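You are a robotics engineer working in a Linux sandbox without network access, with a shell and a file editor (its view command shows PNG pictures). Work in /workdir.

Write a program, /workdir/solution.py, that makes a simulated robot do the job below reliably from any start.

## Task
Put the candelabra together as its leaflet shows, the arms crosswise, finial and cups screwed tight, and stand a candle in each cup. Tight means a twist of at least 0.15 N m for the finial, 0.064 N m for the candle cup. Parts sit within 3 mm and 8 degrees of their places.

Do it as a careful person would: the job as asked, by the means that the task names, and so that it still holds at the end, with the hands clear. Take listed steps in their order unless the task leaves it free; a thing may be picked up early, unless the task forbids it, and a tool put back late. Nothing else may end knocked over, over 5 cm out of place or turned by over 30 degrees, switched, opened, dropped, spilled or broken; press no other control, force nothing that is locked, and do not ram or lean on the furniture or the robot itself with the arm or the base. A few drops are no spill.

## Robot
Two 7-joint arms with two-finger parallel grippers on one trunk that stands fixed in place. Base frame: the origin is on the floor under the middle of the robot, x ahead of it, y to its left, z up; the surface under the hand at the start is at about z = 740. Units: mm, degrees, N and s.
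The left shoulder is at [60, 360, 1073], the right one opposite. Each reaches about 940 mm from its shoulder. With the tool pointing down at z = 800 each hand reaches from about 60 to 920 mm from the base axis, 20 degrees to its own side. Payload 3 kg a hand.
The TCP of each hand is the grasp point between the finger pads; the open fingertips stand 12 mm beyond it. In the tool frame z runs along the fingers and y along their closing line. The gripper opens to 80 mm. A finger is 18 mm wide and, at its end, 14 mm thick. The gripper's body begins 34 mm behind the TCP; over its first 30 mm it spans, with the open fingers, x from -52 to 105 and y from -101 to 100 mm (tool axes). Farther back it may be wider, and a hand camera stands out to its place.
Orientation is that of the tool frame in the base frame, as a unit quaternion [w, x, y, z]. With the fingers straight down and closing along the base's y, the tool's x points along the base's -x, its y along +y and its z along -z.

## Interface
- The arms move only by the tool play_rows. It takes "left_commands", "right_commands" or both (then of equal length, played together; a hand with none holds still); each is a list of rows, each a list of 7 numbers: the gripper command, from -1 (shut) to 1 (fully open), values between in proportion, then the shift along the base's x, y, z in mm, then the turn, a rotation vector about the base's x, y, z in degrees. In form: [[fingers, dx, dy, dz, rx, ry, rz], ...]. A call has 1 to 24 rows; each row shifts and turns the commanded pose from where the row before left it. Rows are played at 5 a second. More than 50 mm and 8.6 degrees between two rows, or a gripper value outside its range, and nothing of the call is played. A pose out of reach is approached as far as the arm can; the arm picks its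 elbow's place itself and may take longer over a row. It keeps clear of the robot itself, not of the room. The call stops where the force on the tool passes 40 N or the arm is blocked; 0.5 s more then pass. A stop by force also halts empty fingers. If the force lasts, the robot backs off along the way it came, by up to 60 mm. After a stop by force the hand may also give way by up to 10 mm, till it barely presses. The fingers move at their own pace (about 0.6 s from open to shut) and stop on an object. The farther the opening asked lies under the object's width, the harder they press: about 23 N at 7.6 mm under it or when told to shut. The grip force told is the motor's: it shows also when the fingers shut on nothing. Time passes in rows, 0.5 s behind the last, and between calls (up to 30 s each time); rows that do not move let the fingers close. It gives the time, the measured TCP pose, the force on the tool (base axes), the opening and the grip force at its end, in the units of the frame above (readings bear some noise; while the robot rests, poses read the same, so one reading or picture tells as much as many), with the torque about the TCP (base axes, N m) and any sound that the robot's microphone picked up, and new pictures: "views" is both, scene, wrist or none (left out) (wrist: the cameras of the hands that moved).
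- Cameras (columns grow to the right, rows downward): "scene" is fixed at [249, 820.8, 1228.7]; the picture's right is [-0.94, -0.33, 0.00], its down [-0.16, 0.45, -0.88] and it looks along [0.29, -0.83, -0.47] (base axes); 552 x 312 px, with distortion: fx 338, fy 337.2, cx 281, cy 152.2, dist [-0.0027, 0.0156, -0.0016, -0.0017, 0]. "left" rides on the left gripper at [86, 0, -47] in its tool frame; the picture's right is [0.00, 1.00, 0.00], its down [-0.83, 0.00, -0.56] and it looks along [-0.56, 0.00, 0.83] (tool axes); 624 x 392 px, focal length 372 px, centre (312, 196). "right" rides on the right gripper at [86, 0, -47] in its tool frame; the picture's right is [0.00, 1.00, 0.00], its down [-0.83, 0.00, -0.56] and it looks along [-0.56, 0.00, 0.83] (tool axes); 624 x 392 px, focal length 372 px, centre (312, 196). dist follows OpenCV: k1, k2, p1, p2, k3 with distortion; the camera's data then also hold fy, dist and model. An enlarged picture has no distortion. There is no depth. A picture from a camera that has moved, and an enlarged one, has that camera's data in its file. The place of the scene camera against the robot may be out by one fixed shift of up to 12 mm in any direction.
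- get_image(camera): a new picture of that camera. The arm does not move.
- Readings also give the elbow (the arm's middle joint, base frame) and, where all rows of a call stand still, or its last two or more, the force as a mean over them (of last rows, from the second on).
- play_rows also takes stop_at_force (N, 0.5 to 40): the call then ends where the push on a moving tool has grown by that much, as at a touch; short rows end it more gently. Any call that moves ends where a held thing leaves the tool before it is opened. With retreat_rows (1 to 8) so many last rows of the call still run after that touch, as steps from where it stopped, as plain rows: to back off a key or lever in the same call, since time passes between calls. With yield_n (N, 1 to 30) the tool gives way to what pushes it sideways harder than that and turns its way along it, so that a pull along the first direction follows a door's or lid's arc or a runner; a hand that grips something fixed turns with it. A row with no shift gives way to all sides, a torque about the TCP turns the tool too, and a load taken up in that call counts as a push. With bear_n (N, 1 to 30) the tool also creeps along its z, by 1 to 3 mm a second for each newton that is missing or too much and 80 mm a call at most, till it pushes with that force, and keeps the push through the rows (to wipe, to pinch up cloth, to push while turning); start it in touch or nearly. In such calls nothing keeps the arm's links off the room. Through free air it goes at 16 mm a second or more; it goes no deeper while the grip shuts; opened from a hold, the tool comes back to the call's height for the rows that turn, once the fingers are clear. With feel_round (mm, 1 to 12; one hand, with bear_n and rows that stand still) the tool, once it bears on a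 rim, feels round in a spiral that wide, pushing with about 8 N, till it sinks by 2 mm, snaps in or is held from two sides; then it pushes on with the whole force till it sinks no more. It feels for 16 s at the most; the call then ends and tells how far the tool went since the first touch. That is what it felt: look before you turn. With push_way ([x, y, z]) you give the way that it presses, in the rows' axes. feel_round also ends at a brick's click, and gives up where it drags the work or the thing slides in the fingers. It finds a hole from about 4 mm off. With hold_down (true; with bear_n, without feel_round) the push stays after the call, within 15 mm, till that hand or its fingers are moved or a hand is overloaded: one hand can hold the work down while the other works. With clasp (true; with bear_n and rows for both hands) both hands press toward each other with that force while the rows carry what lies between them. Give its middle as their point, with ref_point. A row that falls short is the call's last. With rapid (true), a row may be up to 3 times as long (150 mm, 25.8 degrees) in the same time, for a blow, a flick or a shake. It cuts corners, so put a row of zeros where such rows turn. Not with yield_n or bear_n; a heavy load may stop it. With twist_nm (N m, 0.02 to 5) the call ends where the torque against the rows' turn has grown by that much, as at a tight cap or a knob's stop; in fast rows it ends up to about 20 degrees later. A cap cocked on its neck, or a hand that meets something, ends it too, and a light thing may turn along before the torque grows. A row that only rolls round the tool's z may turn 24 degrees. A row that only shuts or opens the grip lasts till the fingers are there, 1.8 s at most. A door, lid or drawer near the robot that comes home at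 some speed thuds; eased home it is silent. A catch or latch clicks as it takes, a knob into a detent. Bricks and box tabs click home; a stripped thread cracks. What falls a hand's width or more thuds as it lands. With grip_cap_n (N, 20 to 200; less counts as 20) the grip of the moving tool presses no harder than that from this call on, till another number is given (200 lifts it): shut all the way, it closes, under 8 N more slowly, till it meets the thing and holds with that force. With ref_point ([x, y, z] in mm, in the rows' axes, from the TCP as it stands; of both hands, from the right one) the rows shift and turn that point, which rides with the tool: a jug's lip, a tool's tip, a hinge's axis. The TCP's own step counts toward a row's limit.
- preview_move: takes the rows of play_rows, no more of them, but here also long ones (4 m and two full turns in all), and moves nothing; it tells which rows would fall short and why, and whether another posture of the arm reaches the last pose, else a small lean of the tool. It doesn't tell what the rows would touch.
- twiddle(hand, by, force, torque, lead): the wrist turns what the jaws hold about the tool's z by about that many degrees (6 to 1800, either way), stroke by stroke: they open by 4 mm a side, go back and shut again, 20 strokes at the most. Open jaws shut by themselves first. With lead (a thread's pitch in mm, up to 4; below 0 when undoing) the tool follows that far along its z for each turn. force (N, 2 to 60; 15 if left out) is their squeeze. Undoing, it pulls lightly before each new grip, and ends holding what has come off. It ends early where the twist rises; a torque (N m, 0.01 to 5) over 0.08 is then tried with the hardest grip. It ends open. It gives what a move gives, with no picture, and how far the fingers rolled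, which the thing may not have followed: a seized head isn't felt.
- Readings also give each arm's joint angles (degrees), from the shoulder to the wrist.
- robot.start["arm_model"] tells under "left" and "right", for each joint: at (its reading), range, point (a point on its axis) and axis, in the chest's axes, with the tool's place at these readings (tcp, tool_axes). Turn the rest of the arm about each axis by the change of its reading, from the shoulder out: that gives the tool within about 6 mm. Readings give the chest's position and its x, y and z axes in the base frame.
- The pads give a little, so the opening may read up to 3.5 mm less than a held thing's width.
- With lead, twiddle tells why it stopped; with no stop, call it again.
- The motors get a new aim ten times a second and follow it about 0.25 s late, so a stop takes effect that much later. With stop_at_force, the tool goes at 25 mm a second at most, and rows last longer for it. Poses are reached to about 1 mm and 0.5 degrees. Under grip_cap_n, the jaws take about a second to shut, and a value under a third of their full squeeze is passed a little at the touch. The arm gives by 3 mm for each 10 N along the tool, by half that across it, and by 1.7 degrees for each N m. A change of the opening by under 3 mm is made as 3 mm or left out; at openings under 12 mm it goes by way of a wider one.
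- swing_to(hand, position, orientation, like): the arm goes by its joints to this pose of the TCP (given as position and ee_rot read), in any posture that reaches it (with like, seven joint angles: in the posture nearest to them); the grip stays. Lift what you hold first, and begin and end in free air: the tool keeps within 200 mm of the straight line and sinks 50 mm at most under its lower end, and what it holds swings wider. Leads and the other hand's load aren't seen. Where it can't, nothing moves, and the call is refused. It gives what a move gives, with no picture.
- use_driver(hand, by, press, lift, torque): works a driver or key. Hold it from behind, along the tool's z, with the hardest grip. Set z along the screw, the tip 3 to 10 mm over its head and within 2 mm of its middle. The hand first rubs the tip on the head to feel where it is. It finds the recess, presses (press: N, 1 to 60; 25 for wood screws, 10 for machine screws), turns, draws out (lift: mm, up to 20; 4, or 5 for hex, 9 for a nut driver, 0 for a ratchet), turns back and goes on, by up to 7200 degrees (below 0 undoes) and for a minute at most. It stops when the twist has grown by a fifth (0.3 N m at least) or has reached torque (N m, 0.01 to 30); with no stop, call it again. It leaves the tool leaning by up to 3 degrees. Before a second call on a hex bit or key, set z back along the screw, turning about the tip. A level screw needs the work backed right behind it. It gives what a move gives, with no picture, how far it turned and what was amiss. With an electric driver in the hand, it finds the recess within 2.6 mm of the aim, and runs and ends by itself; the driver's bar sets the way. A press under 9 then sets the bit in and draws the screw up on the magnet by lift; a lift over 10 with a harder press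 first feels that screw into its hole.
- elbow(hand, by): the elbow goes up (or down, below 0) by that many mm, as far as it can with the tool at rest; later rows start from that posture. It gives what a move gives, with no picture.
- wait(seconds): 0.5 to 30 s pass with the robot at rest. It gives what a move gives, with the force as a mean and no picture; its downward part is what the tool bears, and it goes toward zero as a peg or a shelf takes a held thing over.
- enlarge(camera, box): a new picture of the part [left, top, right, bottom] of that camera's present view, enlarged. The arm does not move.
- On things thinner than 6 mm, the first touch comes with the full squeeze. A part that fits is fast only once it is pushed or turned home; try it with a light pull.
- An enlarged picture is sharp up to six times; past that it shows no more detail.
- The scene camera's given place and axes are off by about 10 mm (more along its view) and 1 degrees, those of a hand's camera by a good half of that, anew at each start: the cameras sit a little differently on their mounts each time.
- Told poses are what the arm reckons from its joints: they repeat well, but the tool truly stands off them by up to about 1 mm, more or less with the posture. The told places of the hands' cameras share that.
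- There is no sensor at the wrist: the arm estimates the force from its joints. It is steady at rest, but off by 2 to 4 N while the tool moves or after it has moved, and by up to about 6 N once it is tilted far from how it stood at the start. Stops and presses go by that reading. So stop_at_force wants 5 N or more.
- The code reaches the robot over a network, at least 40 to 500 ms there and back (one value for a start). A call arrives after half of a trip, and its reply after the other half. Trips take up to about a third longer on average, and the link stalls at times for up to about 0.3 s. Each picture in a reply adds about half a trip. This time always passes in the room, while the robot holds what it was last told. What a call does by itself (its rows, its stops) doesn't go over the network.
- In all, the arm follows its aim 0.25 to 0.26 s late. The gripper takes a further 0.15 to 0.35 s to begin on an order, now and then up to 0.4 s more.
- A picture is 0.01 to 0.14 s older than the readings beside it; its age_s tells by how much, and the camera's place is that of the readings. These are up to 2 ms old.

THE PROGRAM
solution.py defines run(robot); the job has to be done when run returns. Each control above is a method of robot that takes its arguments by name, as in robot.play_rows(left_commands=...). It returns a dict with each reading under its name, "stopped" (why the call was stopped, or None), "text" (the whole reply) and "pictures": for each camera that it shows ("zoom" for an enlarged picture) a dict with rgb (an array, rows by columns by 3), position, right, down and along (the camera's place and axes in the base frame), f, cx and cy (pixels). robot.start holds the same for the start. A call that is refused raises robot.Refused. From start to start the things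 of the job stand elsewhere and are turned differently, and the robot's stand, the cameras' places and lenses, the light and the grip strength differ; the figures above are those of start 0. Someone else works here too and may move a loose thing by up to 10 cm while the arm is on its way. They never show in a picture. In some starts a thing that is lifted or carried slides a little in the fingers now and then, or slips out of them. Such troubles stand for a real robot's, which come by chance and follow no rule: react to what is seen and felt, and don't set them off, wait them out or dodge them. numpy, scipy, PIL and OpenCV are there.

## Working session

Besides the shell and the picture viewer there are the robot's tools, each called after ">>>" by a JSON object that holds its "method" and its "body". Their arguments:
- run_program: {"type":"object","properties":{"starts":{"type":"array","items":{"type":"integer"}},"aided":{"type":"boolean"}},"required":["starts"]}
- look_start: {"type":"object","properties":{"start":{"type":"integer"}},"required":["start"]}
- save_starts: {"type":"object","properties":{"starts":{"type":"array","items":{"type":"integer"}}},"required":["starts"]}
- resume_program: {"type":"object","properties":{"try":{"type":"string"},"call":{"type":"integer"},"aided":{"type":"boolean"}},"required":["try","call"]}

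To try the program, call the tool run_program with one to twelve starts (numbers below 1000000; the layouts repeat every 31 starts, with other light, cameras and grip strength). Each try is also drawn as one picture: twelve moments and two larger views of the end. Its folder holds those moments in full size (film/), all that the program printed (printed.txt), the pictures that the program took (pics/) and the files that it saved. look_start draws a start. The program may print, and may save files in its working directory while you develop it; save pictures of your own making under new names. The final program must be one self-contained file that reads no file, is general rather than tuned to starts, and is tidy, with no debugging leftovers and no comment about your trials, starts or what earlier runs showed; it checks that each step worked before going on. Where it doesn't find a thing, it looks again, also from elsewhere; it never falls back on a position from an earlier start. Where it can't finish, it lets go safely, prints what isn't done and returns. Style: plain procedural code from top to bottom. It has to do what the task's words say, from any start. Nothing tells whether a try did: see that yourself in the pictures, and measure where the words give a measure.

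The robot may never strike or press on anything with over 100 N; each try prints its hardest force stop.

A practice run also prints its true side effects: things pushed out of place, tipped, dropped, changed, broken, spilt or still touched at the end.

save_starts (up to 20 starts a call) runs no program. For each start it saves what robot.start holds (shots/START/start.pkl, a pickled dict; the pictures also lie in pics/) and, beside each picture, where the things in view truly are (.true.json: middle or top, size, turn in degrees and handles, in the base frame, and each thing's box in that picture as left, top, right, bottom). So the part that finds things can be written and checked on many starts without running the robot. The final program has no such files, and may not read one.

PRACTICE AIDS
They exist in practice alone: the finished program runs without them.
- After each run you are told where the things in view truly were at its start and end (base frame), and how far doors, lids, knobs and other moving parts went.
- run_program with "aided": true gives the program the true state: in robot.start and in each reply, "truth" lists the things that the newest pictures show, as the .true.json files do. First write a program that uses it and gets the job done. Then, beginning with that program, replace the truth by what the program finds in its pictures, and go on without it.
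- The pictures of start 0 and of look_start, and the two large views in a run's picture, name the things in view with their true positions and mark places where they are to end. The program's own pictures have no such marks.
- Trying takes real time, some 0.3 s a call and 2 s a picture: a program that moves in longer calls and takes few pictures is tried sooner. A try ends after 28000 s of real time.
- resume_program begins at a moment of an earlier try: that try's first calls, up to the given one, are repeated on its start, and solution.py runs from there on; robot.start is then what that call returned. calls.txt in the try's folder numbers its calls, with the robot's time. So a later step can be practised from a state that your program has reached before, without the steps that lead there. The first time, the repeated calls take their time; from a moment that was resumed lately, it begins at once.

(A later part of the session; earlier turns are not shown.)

```bash
cd /workdir; cat src/f_plan.py
```

```text
# ---------------------------------------------------------------- keeping clear
# The hand is a set of spheres (x, y, z, radius). What it could hit is a set of upright prisms
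# (x, y, angle, half length, half width, rounding, top).

def spheres(radius, xs, ys, zs):
    points = block(xs, ys, zs)
    return np.column_stack([points, np.full(len(points), radius)])


BODY = np.vstack([spheres(10, (-14, 0, 14), np.linspace(-91, 91, 15), (-44,)),
                  spheres(27, (0,), np.linspace(-74, 74, 7), (-70,)),
                  spheres(10, (-14, 14), (-92, 92), (-62, -80)),
                  spheres(12, (0,), (-90, -65, 65, 90), (-104,)),
                  spheres(6, (-46, -34), (-13, 0, 13), (-53, -81)),
                  spheres(5, (94,), (-10, 0, 10), (-56,)), spheres(18, (91,), (0,), (-69,)),
                  spheres(5, (104,), (-10, 10), (-71,)), spheres(10, (65,), (0,), (-82,)),
                  spheres(24, (-47,), (-47, 47), (-122,)), spheres(48, (0,), (0,), (-140, -175, -210, -250))])


def wrist_spheres(hand, poses):
    """Wrist and forearm with the bulge on their inner side, also as a wandering elbow would swing them."""
    arm, along = posture(hand, poses), poses[:, :3, 2]
    swing = np.radians(22 + 90 * np.minimum(arm["sideways"], 0.45) * (arm["down"] < 0.6))[:, None]
    centres = []
    for angle in (-swing, 0, swing):
        offset = arm["offset"] * np.cos(angle) + np.cross(along, arm["offset"]) * np.sin(angle)
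        wrist = poses[:, :3, 3] - 207 * along - 88 * offset
        bulge = wrist - 75 * SIDE[hand] * np.cross(offset, along)
        centres += [wrist, (wrist + bulge) / 2, bulge, bulge - 90 * arm["lead"], wrist - 130 * arm["lead"] - 30 * UP]
    return np.stack(centres, 1), [56, 56, 56, 48, 60] * 3


def arm_spheres(hand, poses, opening, load=None):
    """The spheres of fingers, hand, wrist and a held thing (its kind and its pose in the tool) for each pose."""
    local = [spheres(4, (-5, 5), (side * (opening / 2 + 4), side * (opening / 2 + thick - 4)), (z,))
             for side in (-1, 1) for z, thick in ((8, 14), (-2, 15), (-12, 19), (-22, 25), (-30, 26))] + [BODY]
    if load is not None:
        corners = CORNERS["foot" if load[0] == "post" else load[0]][::5]
        points = apply(load[1], np.vstack([corners, corners * [0.55, 0.55, 1]]))
        local.append(np.column_stack([points, np.ones(len(points))]))
    local = np.vstack(local)
    centres = np.einsum("nij,sj->nsi", poses[:, :3, :3], local[:, :3]) + poses[:, None, :3, 3]
    wrist, radii = wrist_spheres(hand, poses)
    return np.concatenate([centres, wrist], 1), np.concatenate([local[:, 3], radii])


def prisms_of(kind, pose):
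    if kind == "leaflet":
        pieces = [block((0.46 * low, 195), (-212, 212), (low + 14,)) for low in range(0, 266, 14)]
    else:
        pieces = SHAPE[kind]
    rows = []
    for piece in pieces:
        points = apply(pose, piece).astype(np.float32)
        centre, radius = cv2.minEnclosingCircle(points[:, :2].copy())
        box_centre, (length, width), angle = cv2.minAreaRect(points[:, :2].copy())
        if np.pi * radius ** 2 < length * width:
            rows.append((*centre, 0, 0, 0, radius, points[:, 2].max()))
        else:
            rows.append((*box_centre, angle, length / 2, width / 2, 0, points[:, 2].max()))
    return rows


def obstacles(without=(), planned=()):
    """The wall at the table's right, whatever stands beyond its left edge, and the things on it."""
    table = state["table"]
    rows = [(600, table["right"] - 496, 0, 900, 500, 0, 3000), (1150, table["left"] + 520, 0, 400, 500, 0, 1300),
            (600, table["left"] + 520, 0, 900, 500, 0, TABLE + 20)]
    skipped = [id(thing) for thing in [*without, *state["held"].values()]]
    skipped += [id(thing) for thing in things_of("foot") if id(thing.get("on")) in skipped]
    for thing in [*state["things"], *planned]:
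        if id(thing) not in skipped:
            rows += prisms_of(thing["kind"], thing["pose"])
            if thing.get("lost"):
                rows.append((*thing["pose"][:2, 3], 0, 0, 0, 170, TABLE + 185))
    return np.array(rows, float)


def side_gaps(points, prisms):
    """The level distance from each point to each prism."""
    dx, dy = points[..., 0, None] - prisms[:, 0], points[..., 1, None] - prisms[:, 1]
    cos, sin = np.cos(np.radians(prisms[:, 2])), np.sin(np.radians(prisms[:, 2]))
    along = np.maximum(np.abs(dx * cos + dy * sin) - prisms[:, 3], 0)
    across = np.maximum(np.abs(dy * cos - dx * sin) - prisms[:, 4], 0)
    return np.maximum(np.hypot(along, across) - prisms[:, 5], 0)


def near(prisms, pose):
    return prisms[side_gaps(pose[:3, 3], prisms) < (240 if pose[2, 2] < -0.99 else 480)]


def clearance(hand, poses, opening, prisms):
    """For each tool pose, how far hand and wrist stay from the prisms and the table, up to 12."""
    result = []
    for pose, centres, radii in ((pose, *arm_spheres(hand, pose[None], opening)) for pose in poses):
        close = near(prisms, pose)
        gaps = np.hypot(side_gaps(centres[0], close), np.maximum(centres[0, :, 2, None] - close[:, 6], 0))
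        floor = centres[0, :, 2] - TABLE + np.where(radii == 4, 10.5, 4.0)
        result.append(min(np.min(np.minimum(gaps.min(1, initial=99), floor) - radii), 12.0))
    return np.array(result)


def lowest_heights(hand, poses, opening, load, prisms, margin):
    """For each tool pose, the least height at which it keeps the margin from everything, and from a stray part."""
    centres, radii = arm_spheres(hand, poses, opening, load)
    heights = []
    for pose, points in zip(poses, centres):
        close = near(prisms, pose)
        room = (radii[:, None] + margin) ** 2 - side_gaps(points, close) ** 2
        lifts = np.where(room > 0, close[:, 6] + np.sqrt(np.abs(room)) - points[:, 2, None], -np.inf)
        heights.append(pose[2, 3] + max(lifts.max(initial=-np.inf), np.max(TABLE + HEIGHT["candle"] + margin + radii - points[:, 2])))
    return np.array(heights)


def held_load(hand):
    thing = state["held"].get(hand)
    return thing and (thing["kind"], thing["grip"])


def detours(hand, start, goal):
    """Lists of stops from start to goal: straight, or with the turning done at one spot.

    Turning a slanted tool sends the elbow wandering, so that comes last and at a price.
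    """
    half_way = (start[:3, 3] + goal[:3, 3]) / 2
    spots = (half_way, start[:3, 3], goal[:3, 3], [560, 230 * SIDE[hand], half_way[2]], [600, 0, half_way[2]])

    def turning(first, last):
        return [[start, make_pose(spot, first), make_pose(spot, last), goal] for spot in spots]

    plain = [[start, goal]] + turning(start[:3, :3], goal[:3, :3])
    if max(start[2, 2], goal[2, 2]) < -0.99:
        return [(0, stops) for stops in plain]
    price = 2 * abs(tool_angles(hand, start)[0] - tool_angles(hand, goal)[0])
    upright = turning(tool_axes(tool_yaw(start)), tool_axes(tool_yaw(goal)))
    return sorted([(price, stops) for stops in plain] + [(40, stops) for stops in upright], key=lambda entry: entry[0])


def route(hand, start, goal, opening, load):
    """Tool poses from start to goal that rise over what is in the way, or None.

    They strain the arm little more, and come no nearer to a wall, than start or goal do.
    """
    prisms, ends = obstacles(), np.array([start, goal])
    centres, radii = arm_spheres(hand, ends, opening, load)
    gaps = np.min(side_gaps(centres, prisms) - radii[:, None], (0, 1))
    prisms[:, 5] += np.minimum(gaps - 24, 0) * (prisms[:, 6] > 1250)
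    easy = max(1.1, strain(hand, ends).max() + 0.05)
    best_cost, best = np.inf, None
    for price, stops in detours(hand, start, goal):
        poses = np.array([start] + [pose for a, b in zip(stops, stops[1:]) for pose in between(hand, a, b, 16, 4)])
        heights = np.maximum(lowest_heights(hand, poses, opening, load, prisms, 18), min(start[2, 3], goal[2, 3]))
        heights = ndimage.maximum_filter1d(heights, 3, mode="nearest")
        steps = np.arange(len(poses))
        tops = np.concatenate([heights, [start[2, 3], goal[2, 3]]])
        heights = np.max(tops - 12.0 * np.abs(steps[:, None] - np.concatenate([steps, steps[[0, -1]]])), 1)
        poses[:, 2, 3] = np.minimum(np.maximum.accumulate(heights), np.maximum.accumulate(heights[::-1])[::-1])
        rise, effort = heights.max() - max(start[2, 3], goal[2, 3]), strain(hand, poses).max()
        cost = price + rise + 2 * len(poses) + 1000 * max(effort - easy, 0)
        if heights.max() < 1200 and effort < easy + 0.15 and cost < best_cost:
            best_cost, best = cost, poses
            if rise < 130 and effort < easy:
                break
    if best is None:
        return None
    path = list(best[2:-1:2]) + [best[-1]]
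    if best[0][2, 3] > start[2, 3] + 1:
        path = between(hand, start, best[0]) + [best[0]] + path
    if best[-1][2, 3] > goal[2, 3] + 1:
        path = path + [best[-1]] + between(hand, best[-1], goal)
    return path + [goal] * (not np.allclose(path[-1], goal))


def accessible(hand, pose, opening):
    """Whether the empty hand can get from its rest to the start of this grasp, and so also away from it."""
    return route(hand, PARK[hand], backed(pose, HOVER), opening, None) is not None


def travel(hand, goal, opening=None):
    """Takes the tool to the goal, after the other hand has gone out of the way."""
    if goal is not PARK[hand] and not parked(OTHER[hand]):
        travel(OTHER[hand], PARK[OTHER[hand]], None if OTHER[hand] in state["held"] else 80)
    opening = state["opening"][hand] if opening is None else opening
    width, start = max(opening, reading(hand, "grip_width")), state["aim"][hand]
    for stops in ([start, goal], [start, PARK[hand], goal]):
        paths = [route(hand, a, b, width, held_load(hand)) for a, b in zip(stops, stops[1:])]
        if all(paths):
            state["opening"][hand] = opening
            raise_elbow(hand)
            for path in paths:
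                follow(hand, path)
            return
    raise Setback(f"the {hand} hand finds no free way")


def parked(hand):
    return np.allclose(state["aim"][hand], PARK[hand], atol=5)


def lifted_clear(hand, pose, opening, margin=15.0):
    """The tool pose, raised as far as it takes to stand free."""
    height = lowest_heights(hand, pose[None], opening, held_load(hand), obstacles(), margin)[0]
    return shifted(pose, UP * max(height - pose[2, 3], 0))


# ---------------------------------------------------------------- choosing grasps and places

# For each kind: the width that the fingers take, and the TCP's height on its axis when it is
# taken from above and when it is taken at a slant or lying.
GRASP = {"post": (10, 115, 115), "bell cover": (27, 39, 35), "long arm": (28, 14, 14), "bead": (38, 25, 20),
         "short arm": (28, 14, 14), "collar": (31, 13.5, 13.5), "finial": (26.6, 32, 28.5), "cup": (44, 35, 29),
         "candle": (36, 37, 31)}
SEAT = {"bell cover": 20, "long arm": 56, "bead": 70, "short arm": 106, "collar": 120, "finial": 132}
CUP_FLOOR = 17.0
HOVER = 60.0
PITCHES = (0, 15, 30, 38, 45, -15, -30, -38, -45, -52, -60)


def things_of(kind):
    return [thing for thing in state["things"] if thing["kind"] == kind]


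def loose_things():
    return [thing for thing in state["things"] if not thing["fixed"]]


def finished(site):
    """The whole candelabra on a foot that stands at site, in the order of building."""
    parts = [("foot", site), ("post", site)]
    parts += [(kind, site @ make_pose(UP * seat, turn(UP * 90 * (kind == "short arm")))) for kind, seat in SEAT.items()]
    cups = [pose @ make_pose([end * SPAN[kind], 0, DISH_TOP]) for kind, pose in parts if kind in SPAN for end in (1, -1)]
    parts += [("cup", pose) for pose in cups] + [("candle", shifted(pose, UP * CUP_FLOOR)) for pose in cups]
    return [{"kind": kind, "pose": pose} for kind, pose in parts]


def footprint(kind, pose):
    """Centres of discs that cover a thing from above, and their radius."""
    if kind in SPAN:
        return apply(pose, block(np.linspace(-1, 1, 5) * SPAN[kind], (0,), (0,))), 22.0
    return middle(kind, pose)[None], RADIUS["foot" if kind == "post" else kind] + 8.0 * (tilt(pose) > 45)


def in_the_way(site):
    """The loose things that would be hard to take once the parts before them stand at site."""
    prisms, crowding = [], []
    for part in finished(site):
        prisms += prisms_of(part["kind"], part["pose"])
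        for thing in things_of(part["kind"]):
            centres, radius = footprint(thing["kind"], thing["pose"])
            gaps = side_gaps(centres, np.array(prisms)) - radius
            tall = np.array(prisms)[:, 6] > TABLE + 45
            if part["kind"] in SEAT:
                tall[-len(SHAPE[part["kind"]]):] = False
            middle_gap = gaps[len(gaps) // 2, tall].min(initial=99)
            if not thing["fixed"] and (gaps[:, :1].min() < 12 or gaps[:, tall].min(initial=99) < 12 or middle_gap < 55):
                crowding += [] if among(thing, crowding) else [thing]
    return crowding


def screened(site, far):
    """How many of the far things, each given with its grasps, would be out of reach behind what is built at site."""
    parts, count = finished(site), 0
    for kind, grasps in far:
        before = parts[:max(i for i, part in enumerate(parts) if part["kind"] == kind)]
        prisms = np.array([row for part in before for row in prisms_of(part["kind"], part["pose"])])
        count += not any(clearance(hand, [pose], opening, prisms)[0] > 11 for hand, pose, opening in grasps)
    return count


def choose_site():
    """Where the foot is to stand: in reach of both hands, with as little shifting of things as may be."""
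    post = things_of("post")[0]["pose"]
    far = [(thing["kind"], good_grasps(thing, PITCHES, without=things_of("post"))) for thing in loose_things()
           if not good_grasps(thing, (0,), without=state["things"])]
    here = make_pose(post[:3, 3], turn(UP * wrap(heading(post[:3, 0]), 90)))
    leaflet = np.array([row for thing in things_of("leaflet") for row in prisms_of("leaflet", thing["pose"])]).reshape(-1, 7)
    choices = []
    for site in [here] + [make_pose([x, y, TABLE]) for x in range(490, 641, 30) for y in range(-120, 121, 30)]:
        studs = np.array([part["pose"][:3, 3] for part in finished(site) if part["kind"] == "cup"])
        tools = np.array([make_pose(stud + UP * rise, tool_axes(0)) for stud in studs for rise in (35, 130)])
        handy = max(strain(hand, tools).max() for hand in HANDS) < 0.4 and abs(site[1, 3]) < 130
        if handy and side_gaps(studs, leaflet).min(initial=999) > 90 and on_table(site[:3, 3], 80):
            distance = np.linalg.norm(site[:3, 3] - post[:3, 3])
            choices.append((1.5 * (site is not here) + len(in_the_way(site)) + 4 * screened(site, far) + distance / 400, site))
    return min(choices, key=lambda choice: choice[0], default=(0, here))[1]


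def grasp_poses(thing, pitches):
    """Tool poses that take the thing by its sides, each with a measure of how awkward it is."""
    kind, pose = thing["kind"], thing["pose"]
    upright, lying = tilt(pose) < 20, 20 <= tilt(pose) < 160
    if kind in SPAN:
        yaws = [(heading(pose[:3, 0]) + flip + skew, abs(skew) / 3) for flip in (0, 180) for skew in (-14, 0, 14)]
    elif kind == "post":
        yaws = [(heading(pose[:3, 0]) + flip, 0) for flip in range(0, 360, 90)]
    elif lying:
        yaws = [(heading(pose[:3, 2]) + flip, 0) for flip in (0, 180)]
    else:
        yaws = [(yaw, 0) for yaw in range(0, 360, 10)]
    result = []
    for pitch in pitches:
        point = apply(pose, UP * GRASP[kind][1 if upright and pitch == 0 else 2]) if upright or lying else middle(kind, pose)
        point[2] = max(point[2], TABLE + 1.5 + 12 * np.cos(np.radians(pitch)) + 9 * np.sin(np.radians(abs(pitch))))
        result += [(make_pose(point, tool_axes(yaw, pitch)), cost + abs(pitch) / 5) for yaw, cost in yaws]
        if upright and kind in ("cup", "candle") and abs(pitch) == 45:
            point = apply(pose, UP * GRASP[kind][1])
            result += [(make_pose(point - 9.5 * np.sign(pitch) * way(yaw), tool_axes(yaw, pitch)), 25) for yaw, _ in yaws]
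    return result


def alike(pose, other, mm=4.0):
    return np.linalg.norm(pose[:3, 3] - other[:3, 3]) < mm and np.abs(pose[:3, :3] - other[:3, :3]).max() < 0.2


def good_grasps(thing, pitches, hands=HANDS, without=()):
    """The grasps that are in reach and clear, the best first, as (hand, tool pose, opening)."""
    prisms, ranked = obstacles(without), []
    if thing["kind"] == "bell cover" and tilt(thing["pose"]) > 20:
        tighter = np.subtract(prisms_of("bell cover", thing["pose"]), [0, 0, 0, 4, 4, 0, 0])
        prisms = np.vstack([obstacles([thing, *without]), tighter])
    poses, costs = map(np.array, zip(*grasp_poses(thing, pitches)))
    for hand in hands:
        present = tool_angles(hand, state["aim"][hand])[0]
        efforts = np.maximum(strain(hand, poses), strain(hand, np.array([backed(pose, HOVER) for pose in poses])))
        for pose, cost, effort in zip(poses, costs, efforts):
            if effort > 1 or any(alike(pose, failed) for failed in state["failed"]):
                continue
            cost += 4 * effort + abs(tool_angles(hand, pose)[0] - present) / 120
            cost += np.linalg.norm(pose[:3, 3] - state["aim"][hand][:3, 3]) / 400 - SIDE[hand] * pose[1, 3] / 200
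            for spare in (24, 12):
                opening = GRASP[thing["kind"]][0] + spare
                clear = clearance(hand, [pose, backed(pose, 25), backed(pose, HOVER)], opening, prisms).min()
                if clear > 3:
                    ranked.append((cost - clear, hand, pose, opening))
                if clear > 6:
                    break
    return [entry[1:] for entry in sorted(ranked, key=lambda entry: entry[0])]


def righting(thing, grasp):
    """The turn that stands a thing up in this grasp, or lays it down if it is on its head."""
    axis = thing["pose"][:3, 2]
    if tilt(thing["pose"]) > 160:
        return turn(90 * unit(np.cross(grasp[:3, 2], -UP)))
    lean = SAFE_LEAN.get(thing["kind"], 0) * (tilt(thing["pose"]) > 45)
    return turn(unit(np.cross(axis, UP)) * (tilt(thing["pose"]) - lean))


def set_down_pose(hand, thing, grasp, opening, rotation, site):
    """The best pose for the thing on the table, turned by rotation and about the vertical, or None.

    The foot goes to the site; anything else goes where it is easy to take while the site is built on.
    """
    kind, grip = thing["kind"], inverse(grasp) @ thing["pose"]
    start = middle(kind, thing["pose"])
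    if kind == "post":
        prisms, spots = obstacles([thing]), site[None, :3, 3]
        yaws = heading(site[:3, 0]) - heading(thing["pose"][:3, 0]) + np.arange(0, 360, 90)
    else:
        prisms, spots = obstacles([thing], finished(site)), block(range(380, 721, 20), range(-480, 481, 20), (0,))
        spots, yaws = spots[[on_table(spot, 70) for spot in spots]], range(0, 360, 30)
    tall = prisms[:, 6] > TABLE + 52
    choices = []
    for yaw in yaws:
        axes = turn(UP * yaw) @ rotation @ thing["pose"][:3, :3]
        poses = np.repeat(grounded(kind, make_pose(-axes[:, 2] * HEIGHT[kind] / 2, axes))[None], len(spots), 0)
        centres, radius = footprint(kind, poses[0])
        poses[:, :2, 3] += spots[:, :2]
        tools = poses @ inverse(grip)
        gaps = side_gaps(centres + spots[:, None], prisms).min(1) - radius
        room = np.minimum(np.min(gaps - 35 * tall, 1), 35)
        if tilt(poses[0]) > 45:
            nexts = np.array([make_pose([*spot[:2], TABLE + 17], tool_axes(heading(axes[:, 2]) + 180, 30)) for spot in spots])
        else:
            upright = tool_axes(tool_yaw(tools[0]))
            nexts = np.array([make_pose([*spot[:2], TABLE + GRASP[kind][1]], upright) for spot in spots])
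        raised = tools + make_pose(UP * 70) - np.eye(4)
        effort = np.max([strain(hand, group) for group in (tools, raised, nexts)], 0)
        cost = 4 * effort - room / 3 + np.linalg.norm((spots - start)[:, :2], axis=1) / 60 + abs(wrap(yaw)) / 90
        inside = np.min(centres[:, 0]) + spots[:, 0] > state["table"]["front"] + 40
        usable = (effort < 0.9) & ((kind == "post") | (room > 10) & inside)
        for other, pose in state["awkward"]:
            if other == kind != "post" and angle_between(pose[:3, 2], axes[:, 2]) < 20:
                usable &= np.linalg.norm((spots - middle(kind, pose))[:, :2], axis=1) > 35
        choices += zip(cost[usable], poses[usable], tools[usable], nexts[usable])
    for _, pose, tool, following in sorted(choices, key=lambda choice: choice[0])[:600]:
        checked = np.array([tool, backed(tool, HOVER), following, backed(following, HOVER)])
        if strain(hand, checked).max() < 1 and clearance(hand, checked, opening, prisms).min() > 7:
            if (route(hand, shifted(grasp, UP * 30), shifted(tool, UP * 62), opening, (kind, grip))
                    and accessible(hand, tool, opening) and accessible(hand, following, opening)):
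                return pose
    return None


def plan_shift(thing, site):
    """How to bring a thing to a better place, upright if one move can do it: (hand, grasp, opening, pose)."""
    grasps = good_grasps(thing, PITCHES)
    for stand_up in (True, False):
        for hand, grasp, opening in grasps:
            rotation = righting(thing, grasp) if stand_up else np.eye(3)
            helps = not stand_up or (rotation @ thing["pose"][:3, 2])[2] > -0.9
            if helps and (rotation @ grasp[:3, 2])[2] < -0.45 and accessible(hand, grasp, opening):
                pose = set_down_pose(hand, thing, grasp, opening, rotation, site)
                if pose is not None:
                    return hand, grasp, opening, pose
    return None


def drag_grasps(thing):
    """Ways to hold an arm by a stud, or a toppled part however it lies, as (tool pose, width)."""
    kind, pose = thing["kind"], thing["pose"]
    if kind in SPAN:
        studs = apply(pose, block((-SPAN[kind], SPAN[kind]), (0,), (28.5,)))
        return [(make_pose(stud, tool_axes(yaw)), 6.0) for stud in studs for yaw in range(0, 360, 15)]
    point, grasps = middle(kind, pose), []
    point[2] = max(point[2], TABLE + 17)
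    for axes in (tool_axes(yaw, pitch) for pitch in (0, 45, -30, -45, -60) for yaw in range(0, 360, 15) if tilt(pose) > 20):
        across = (apply(pose, CORNERS[kind]) - point) @ axes[:, 1]
        grasps.append((make_pose(point + axes[:, 1] * (across.min() + across.max()) / 2, axes), np.ptp(across)))
    return grasps


def plan_drag(thing):
    """How to slide a thing to where it can be taken: (hand, grasp, width, step), or None."""
    kind, pose = thing["kind"], thing["pose"]
    prisms = obstacles([thing])
    low = obstacles([thing] + [part for part in state["things"] if part.get("on") and part["kind"] != "foot"])

    def awkwardness(hand, grasp, width, steps):
        poses = np.array([backed(shifted(grasp, step), back) for step in steps for back in (0, HOVER)])
        effort = strain(hand, poses).max()
        clear = clearance(hand, poses, width + 12, prisms).min() if effort < 1 else 0
        skew = 0 if kind in SPAN else abs(wrap(tool_yaw(grasp) - heading(pose[:3, 2]), 90))
        return 4 * effort - clear + skew / 10 + (1 + grasp[2, 2]) * 10 if clear > 5 else np.inf

    grasps = [(hand, grasp, width) for grasp, width in drag_grasps(thing) for hand in HANDS
              if not any(alike(grasp, failed) for failed in state["failed"]) and awkwardness(hand, grasp, width, [0]) < np.inf]
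    centres, radius = footprint(kind, pose)
    for step in (length * way(angle) for length in (35, 60, 100, 150) for angle in range(0, 360, 30) if grasps):
        swept = centres + step * np.linspace(0.5, 1, 4)[:, None, None]
        thing["pose"] = shifted(pose, step)
        helps = (side_gaps(swept, low).min() > radius and on_table(swept[-1].mean(0), 40)
                 and good_grasps(thing, (0,) if kind not in SPAN else (0, 30, -30)))
        thing["pose"] = pose
        costs = [awkwardness(*grasp, [0, step / 2, step]) for grasp in grasps] if helps else [np.inf]
        if min(costs) < np.inf:
            return *grasps[np.argmin(costs)], step
    return None
```

```bash
cd /workdir; cat src/g_track.py
```

```text
# ---------------------------------------------------------------- keeping track of things

def riders(thing):
    """All that sits on a thing, directly or not."""
    return [rider for other in state["things"] if other.get("on") is thing for rider in (other, *riders(other))]


def update(thing, pose):
    """Notes a thing's new pose; what sits on it goes along."""
    change = pose @ inverse(thing["pose"])
    for other in (thing, *riders(thing)):
        moved = change @ other["pose"]
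        other["pose"] = make_pose(moved[:3, 3], Rotation.from_matrix(moved[:3, :3]).as_matrix())


def forget(thing):
    state["things"] = [other for other in state["things"] if not among(other, (thing, *riders(thing)))]


def lose(thing):
    """Notes that a thing has to be looked for."""
    if thing["kind"] == "post":
        thing["lost"] = True
    elif not thing["fixed"]:
        forget(thing)


def distrust(thing):
    """Notes that a thing isn't as the pictures seemed to show, so that it isn't believed there again."""
    state["mirages"].append((thing["kind"], thing["pose"]))
    lose(thing)


def best_fit(views, thing, guesses, slack, reaches=(6, 20), least=None):
    """The best fit of a thing with the brass on it, from the guesses; None if the pictures don't bear it out."""
    group = [thing] + [rider for rider in riders(thing) if rider["kind"] not in MATERIAL]
    extra = [apply(inverse(thing["pose"]) @ rider["pose"], piece) for rider in group[1:] for piece in SHAPE[rider["kind"]]]
    views = [masked(view, *group) for view in views]
    least, best = least or LEAST_SUPPORT[MATERIAL.get(thing["kind"], "brass")], (None, 0.0)
    for reach, guess in ((reach, guess) for reach in reaches for guess in guesses):
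        pose, support, _ = fit(views, thing["kind"], guess, slack, reach, extra)
        state["top"] = support
        if support > max(least, best[1] + 0.03):
            best = pose, support
    trace("   fit", thing["kind"], best[1] or state["top"], "none" if best[0] is None else best[0][:3, 3] - thing["pose"][:3, 3], best[0])
    return best[0]


def confirm(views, thing, slack, least=None):
    """Fits a thing anew where it should be. Tells whether it is there."""
    pose = best_fit(views, thing, [thing["pose"]], slack, least=least)
    if pose is not None:
        update(thing, pose)
    return pose is not None


def confirm_stack(views):
    """Fits the post with all that is on it, and each arm within its play. A single view tells little of depth."""
    post = things_of("post")[0]
    arms = [rider for rider in riders(post) if rider["kind"] in SPAN]
    for slack, least in ((0.15, 0.6), (5.0, 0.35))[len(views) > 1:]:
        if confirm(views, post, [slack, slack, None, 0, 0, 8 * (len(arms) == 2)], least):
            break
    else:
        lose(post)
        raise Setback("the foot is not where it was")
    for arm in arms:
        confirm(views, arm, [0, 0, 0, 0, 0, 3], 0.45)
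    if arms:
        confirm(views, post, [slack, slack, None, 0, 0, 0], 0.35)


def confirm_grip(view, thing):
    """Fits how the held thing lies between the fingers. Returns how far it has slid, or None if the view doesn't tell."""
    seen = things_of("foot")[0] if thing["kind"] == "post" else thing
    tool = make_pose(0, turn(-UP * tool_yaw(view["tool"])) @ view["tool"][:3, :3])
    views, start = [dict(masked(view, seen), tool=tool)], tool @ thing["grip"]
    along, spin = (2, 3) if thing["kind"] in SPAN else (0.15, 0)
    slid = [fit(views, seen["kind"], shifted(start, -UP * drop), [along, 0.15, 5, 0, 0, spin], 6)[:2] for drop in range(0, 21, 5)]
    pose, support = max(slid, key=lambda result: result[1] - 0.01 * abs(result[0][2, 3] - start[2, 3]))
    turned, better, _ = fit(views, seen["kind"], pose, [5, 5, 5, 6, 6, spin], 20)
    trace("   grip", thing["kind"], [round(s[1], 2) for s in slid], pose[:3, 3] - start[:3, 3], "free", better, turned[:3, 3] - start[:3, 3], tilt(turned))
    if better > support + 0.2:
        pose, support = turned, better
    if support < 0.4:
        return None
    thing["grip"] = inverse(tool) @ pose
    return np.linalg.norm(pose[:3, 3] - start[:3, 3])


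def confirm_wick(view, thing):
    """Tells whether a candle's end that faces the camera has a wick if it should, and else turns its pose round."""
    camera = inverse(thing["pose"]) @ camera_pose(view)
    top = camera[2, 3] > HEIGHT["candle"] / 2
    across = np.linspace(-3.5, 3.5, 29)[:, None, None] * unit(np.cross(UP, camera[:3, 3]))
    along = UP * (np.linspace(2.5, 6.5, 12)[:, None] * (1 if top else -1) + HEIGHT["candle"] * top)
    profile = np.log(sample(view["rgb"], project(view, camera, across + along)).mean(1) + 10)
    ridge = np.abs(profile[4:-4] - (profile[:-8] + profile[8:]) / 2).max()
    trace("   wick", top, ridge)
    if (ridge > 0.04) != top:
        thing["pose"] = thing["pose"] @ make_pose(UP * HEIGHT["candle"], turn([180, 0, 0]))
    return (ridge > 0.04) == top


def missing():
    counts = {kind: count - sum(not thing.get("doubtful") for thing in things_of(kind)) for kind, count in COUNT.items()}
    return {kind: count for kind, count in counts.items() if count > 0}


def find_post(views):
    """Finds the foot, and from there the post with whatever is on it, however it is turned."""
    if not things_of("post"):
        post = {"kind": "post", "pose": things_of("foot")[0]["pose"], "fixed": True}
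        things_of("foot")[0].update(on=post, fixed=True)
        state["things"].append(post)
    post = things_of("post")[0]
    known, spots = state["things"], [post["pose"][:3, 3]]
    if post.get("lost"):
        state["things"] = [thing for thing in known if not among(thing, (post, *riders(post)))]
        bare = [masked(view) for view in views]
        state["things"] = known
        fits = [fit(bare, kind, pose, table_slack(kind, pose), 14) for view in bare for kind, pose in plain_guesses(view, "foot", False)]
        spots += [pose[:3, 3] for pose, _, _ in sorted(fits, key=lambda result: -result[1] * result[2])[:3]]
    guesses = [make_pose(spot, turn(UP * yaw) @ post["pose"][:3, :3]) for spot in spots
               for yaw in sorted(range(-90, 90, 15) if len(riders(post)) > 2 else range(-45, 45, 15), key=abs)]
    views = [view for view in views if any(in_sight(view, "post", make_pose(spot)) for spot in spots)]
    pose = best_fit(views, post, guesses, [3, 3, None, 0, 0, 15], (6, 16)) if views else None
    if pose is not None:
        update(post, pose)
    post["lost"] = pose is None and post.get("lost", False)


SURVEY = [(440, 420, 0, -15), (620, 340, 0, 0), (640, 90, 0, 0), (620, 220, -90, 0), (440, 90, 0, -12), (450, 300, -90, 0)]
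SECOND_SURVEY = [(560, 330, 25, 0), (680, 400, -35, 0), (560, 120, 45, 0), (450, 200, 50, 0), (470, 20, -130, 0)]


def survey_views(stations):
    views = []
    for hand in HANDS:
        for x, y, yaw, pitch in stations:
            goal = make_pose([x, y * SIDE[hand], 1080], tool_axes(yaw * SIDE[hand], pitch))
            if "table" in state:
                travel(hand, goal)
            else:
                sweep(hand, goal)
            views.append(look(hand))
        sweep(hand, PARK[hand])
    return views


def survey():
    """Finds the table, the leaflet and the parts, and with their help how the cameras sit."""
    for hand in HANDS:
        sweep(hand, shifted(state["aim"][hand], UP * (1080 - state["aim"][hand][2, 3])))
        sweep(hand, make_pose(PARK[hand][:3, 3], tool_axes(0)))
    views = survey_views(SURVEY)
    for reach in (14, 4):
        state["things"] = []
        find_room(views)
        state["things"] += search(views, COUNT, False)
        if loose_things():
            calibrate(views, loose_things(), reach)
            state["doubt"] = 1.5
    if missing():
        views += survey_views(SECOND_SURVEY)
        state["things"] += search(views, missing(), True)
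    if not things_of("foot"):
        raise Setback("the foot is not found")
    find_post(views)
    trace("surveyed", missing())


def find_missing(views, least):
    """Looks for the parts that are not accounted for, however they lie."""
    if things_of("post")[0].get("lost"):
        find_post(views)
    found = search(views, missing(), True, least) if missing() else []
    trace("   found", *[item for thing in found for item in (thing["kind"], thing["pose"], thing["score"])], missing())
    state["things"] += [dict(thing, toppled=tilt(thing["pose"]) > 20) for thing in found]
    for thing in state["things"]:
        if thing.get("doubtful") and len(things_of(thing["kind"])) > COUNT[thing["kind"]]:
            forget(thing)


def review(views, least):
    """Checks the things that the views show, and looks for those that are not where they were."""
    for thing in loose_things():
        seen = [masked(view, thing) for view in views if in_sight(view, thing["kind"], thing["pose"])]
        if seen and not among(thing, state["held"].values()) and agreement(seen, thing["kind"], thing["pose"], 4)[0] < -0.1:
            trace("   gone", thing["kind"], thing["pose"])
            forget(thing)
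    find_missing(views, least)


def look_near(hand):
    """Looks over the table round the hand."""
    centre = np.clip(state["aim"][hand][:3, 3], [460, -420, 1020], [640, 420, 1020])
    views = []
    for back, yaw in ((50, 0), (0, -70 * SIDE[hand])):
        goal = make_pose(centre - back * way(0), tool_axes(yaw))
        if strain(hand, goal[None])[0] < 1:
            travel(hand, goal)
            views.append(look(hand))
    review(views, 0.2)


def look_everywhere():
    """Looks over the whole table till every part is accounted for."""
    views = []
    for stations in (SURVEY, SECOND_SURVEY):
        if missing() or things_of("post")[0].get("lost"):
            views += survey_views(stations)
            review(views, 0.2)
    if missing():
        state["mirages"].clear()
        find_missing(views, 0.08)


def find_again(hand, thing):
    """Looks for a thing that may have tipped or rolled when it was let go."""
    lose(thing)
    look_near(hand)
    look_everywhere()


def align_cameras():
    """Turns each hand on the spot above the post, which shows just where its axis runs in its camera."""
    post = things_of("post")[0]
    views = []
    for hand in HANDS:
        for yaw in (50, -10, -70, -130):
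            travel(hand, make_pose(post["pose"][:3, 3] + UP * 200, tool_axes(yaw * SIDE[hand])), 80)
            views.append(look(hand))
        if not confirm(views[-4:], post, [5, 5, None, 0, 0, 15], 0.35):
            lose(post)
            raise Setback("the foot is not where it was")
        calibrate(views[-4:], [post], 4, 0.3, 0.001)
    post["pose"] = make_pose(post["pose"][:3, 3], turn(UP * wrap(heading(post["pose"][:3, 0]), 90)))
    things_of("foot")[0]["pose"] = post["pose"]
```

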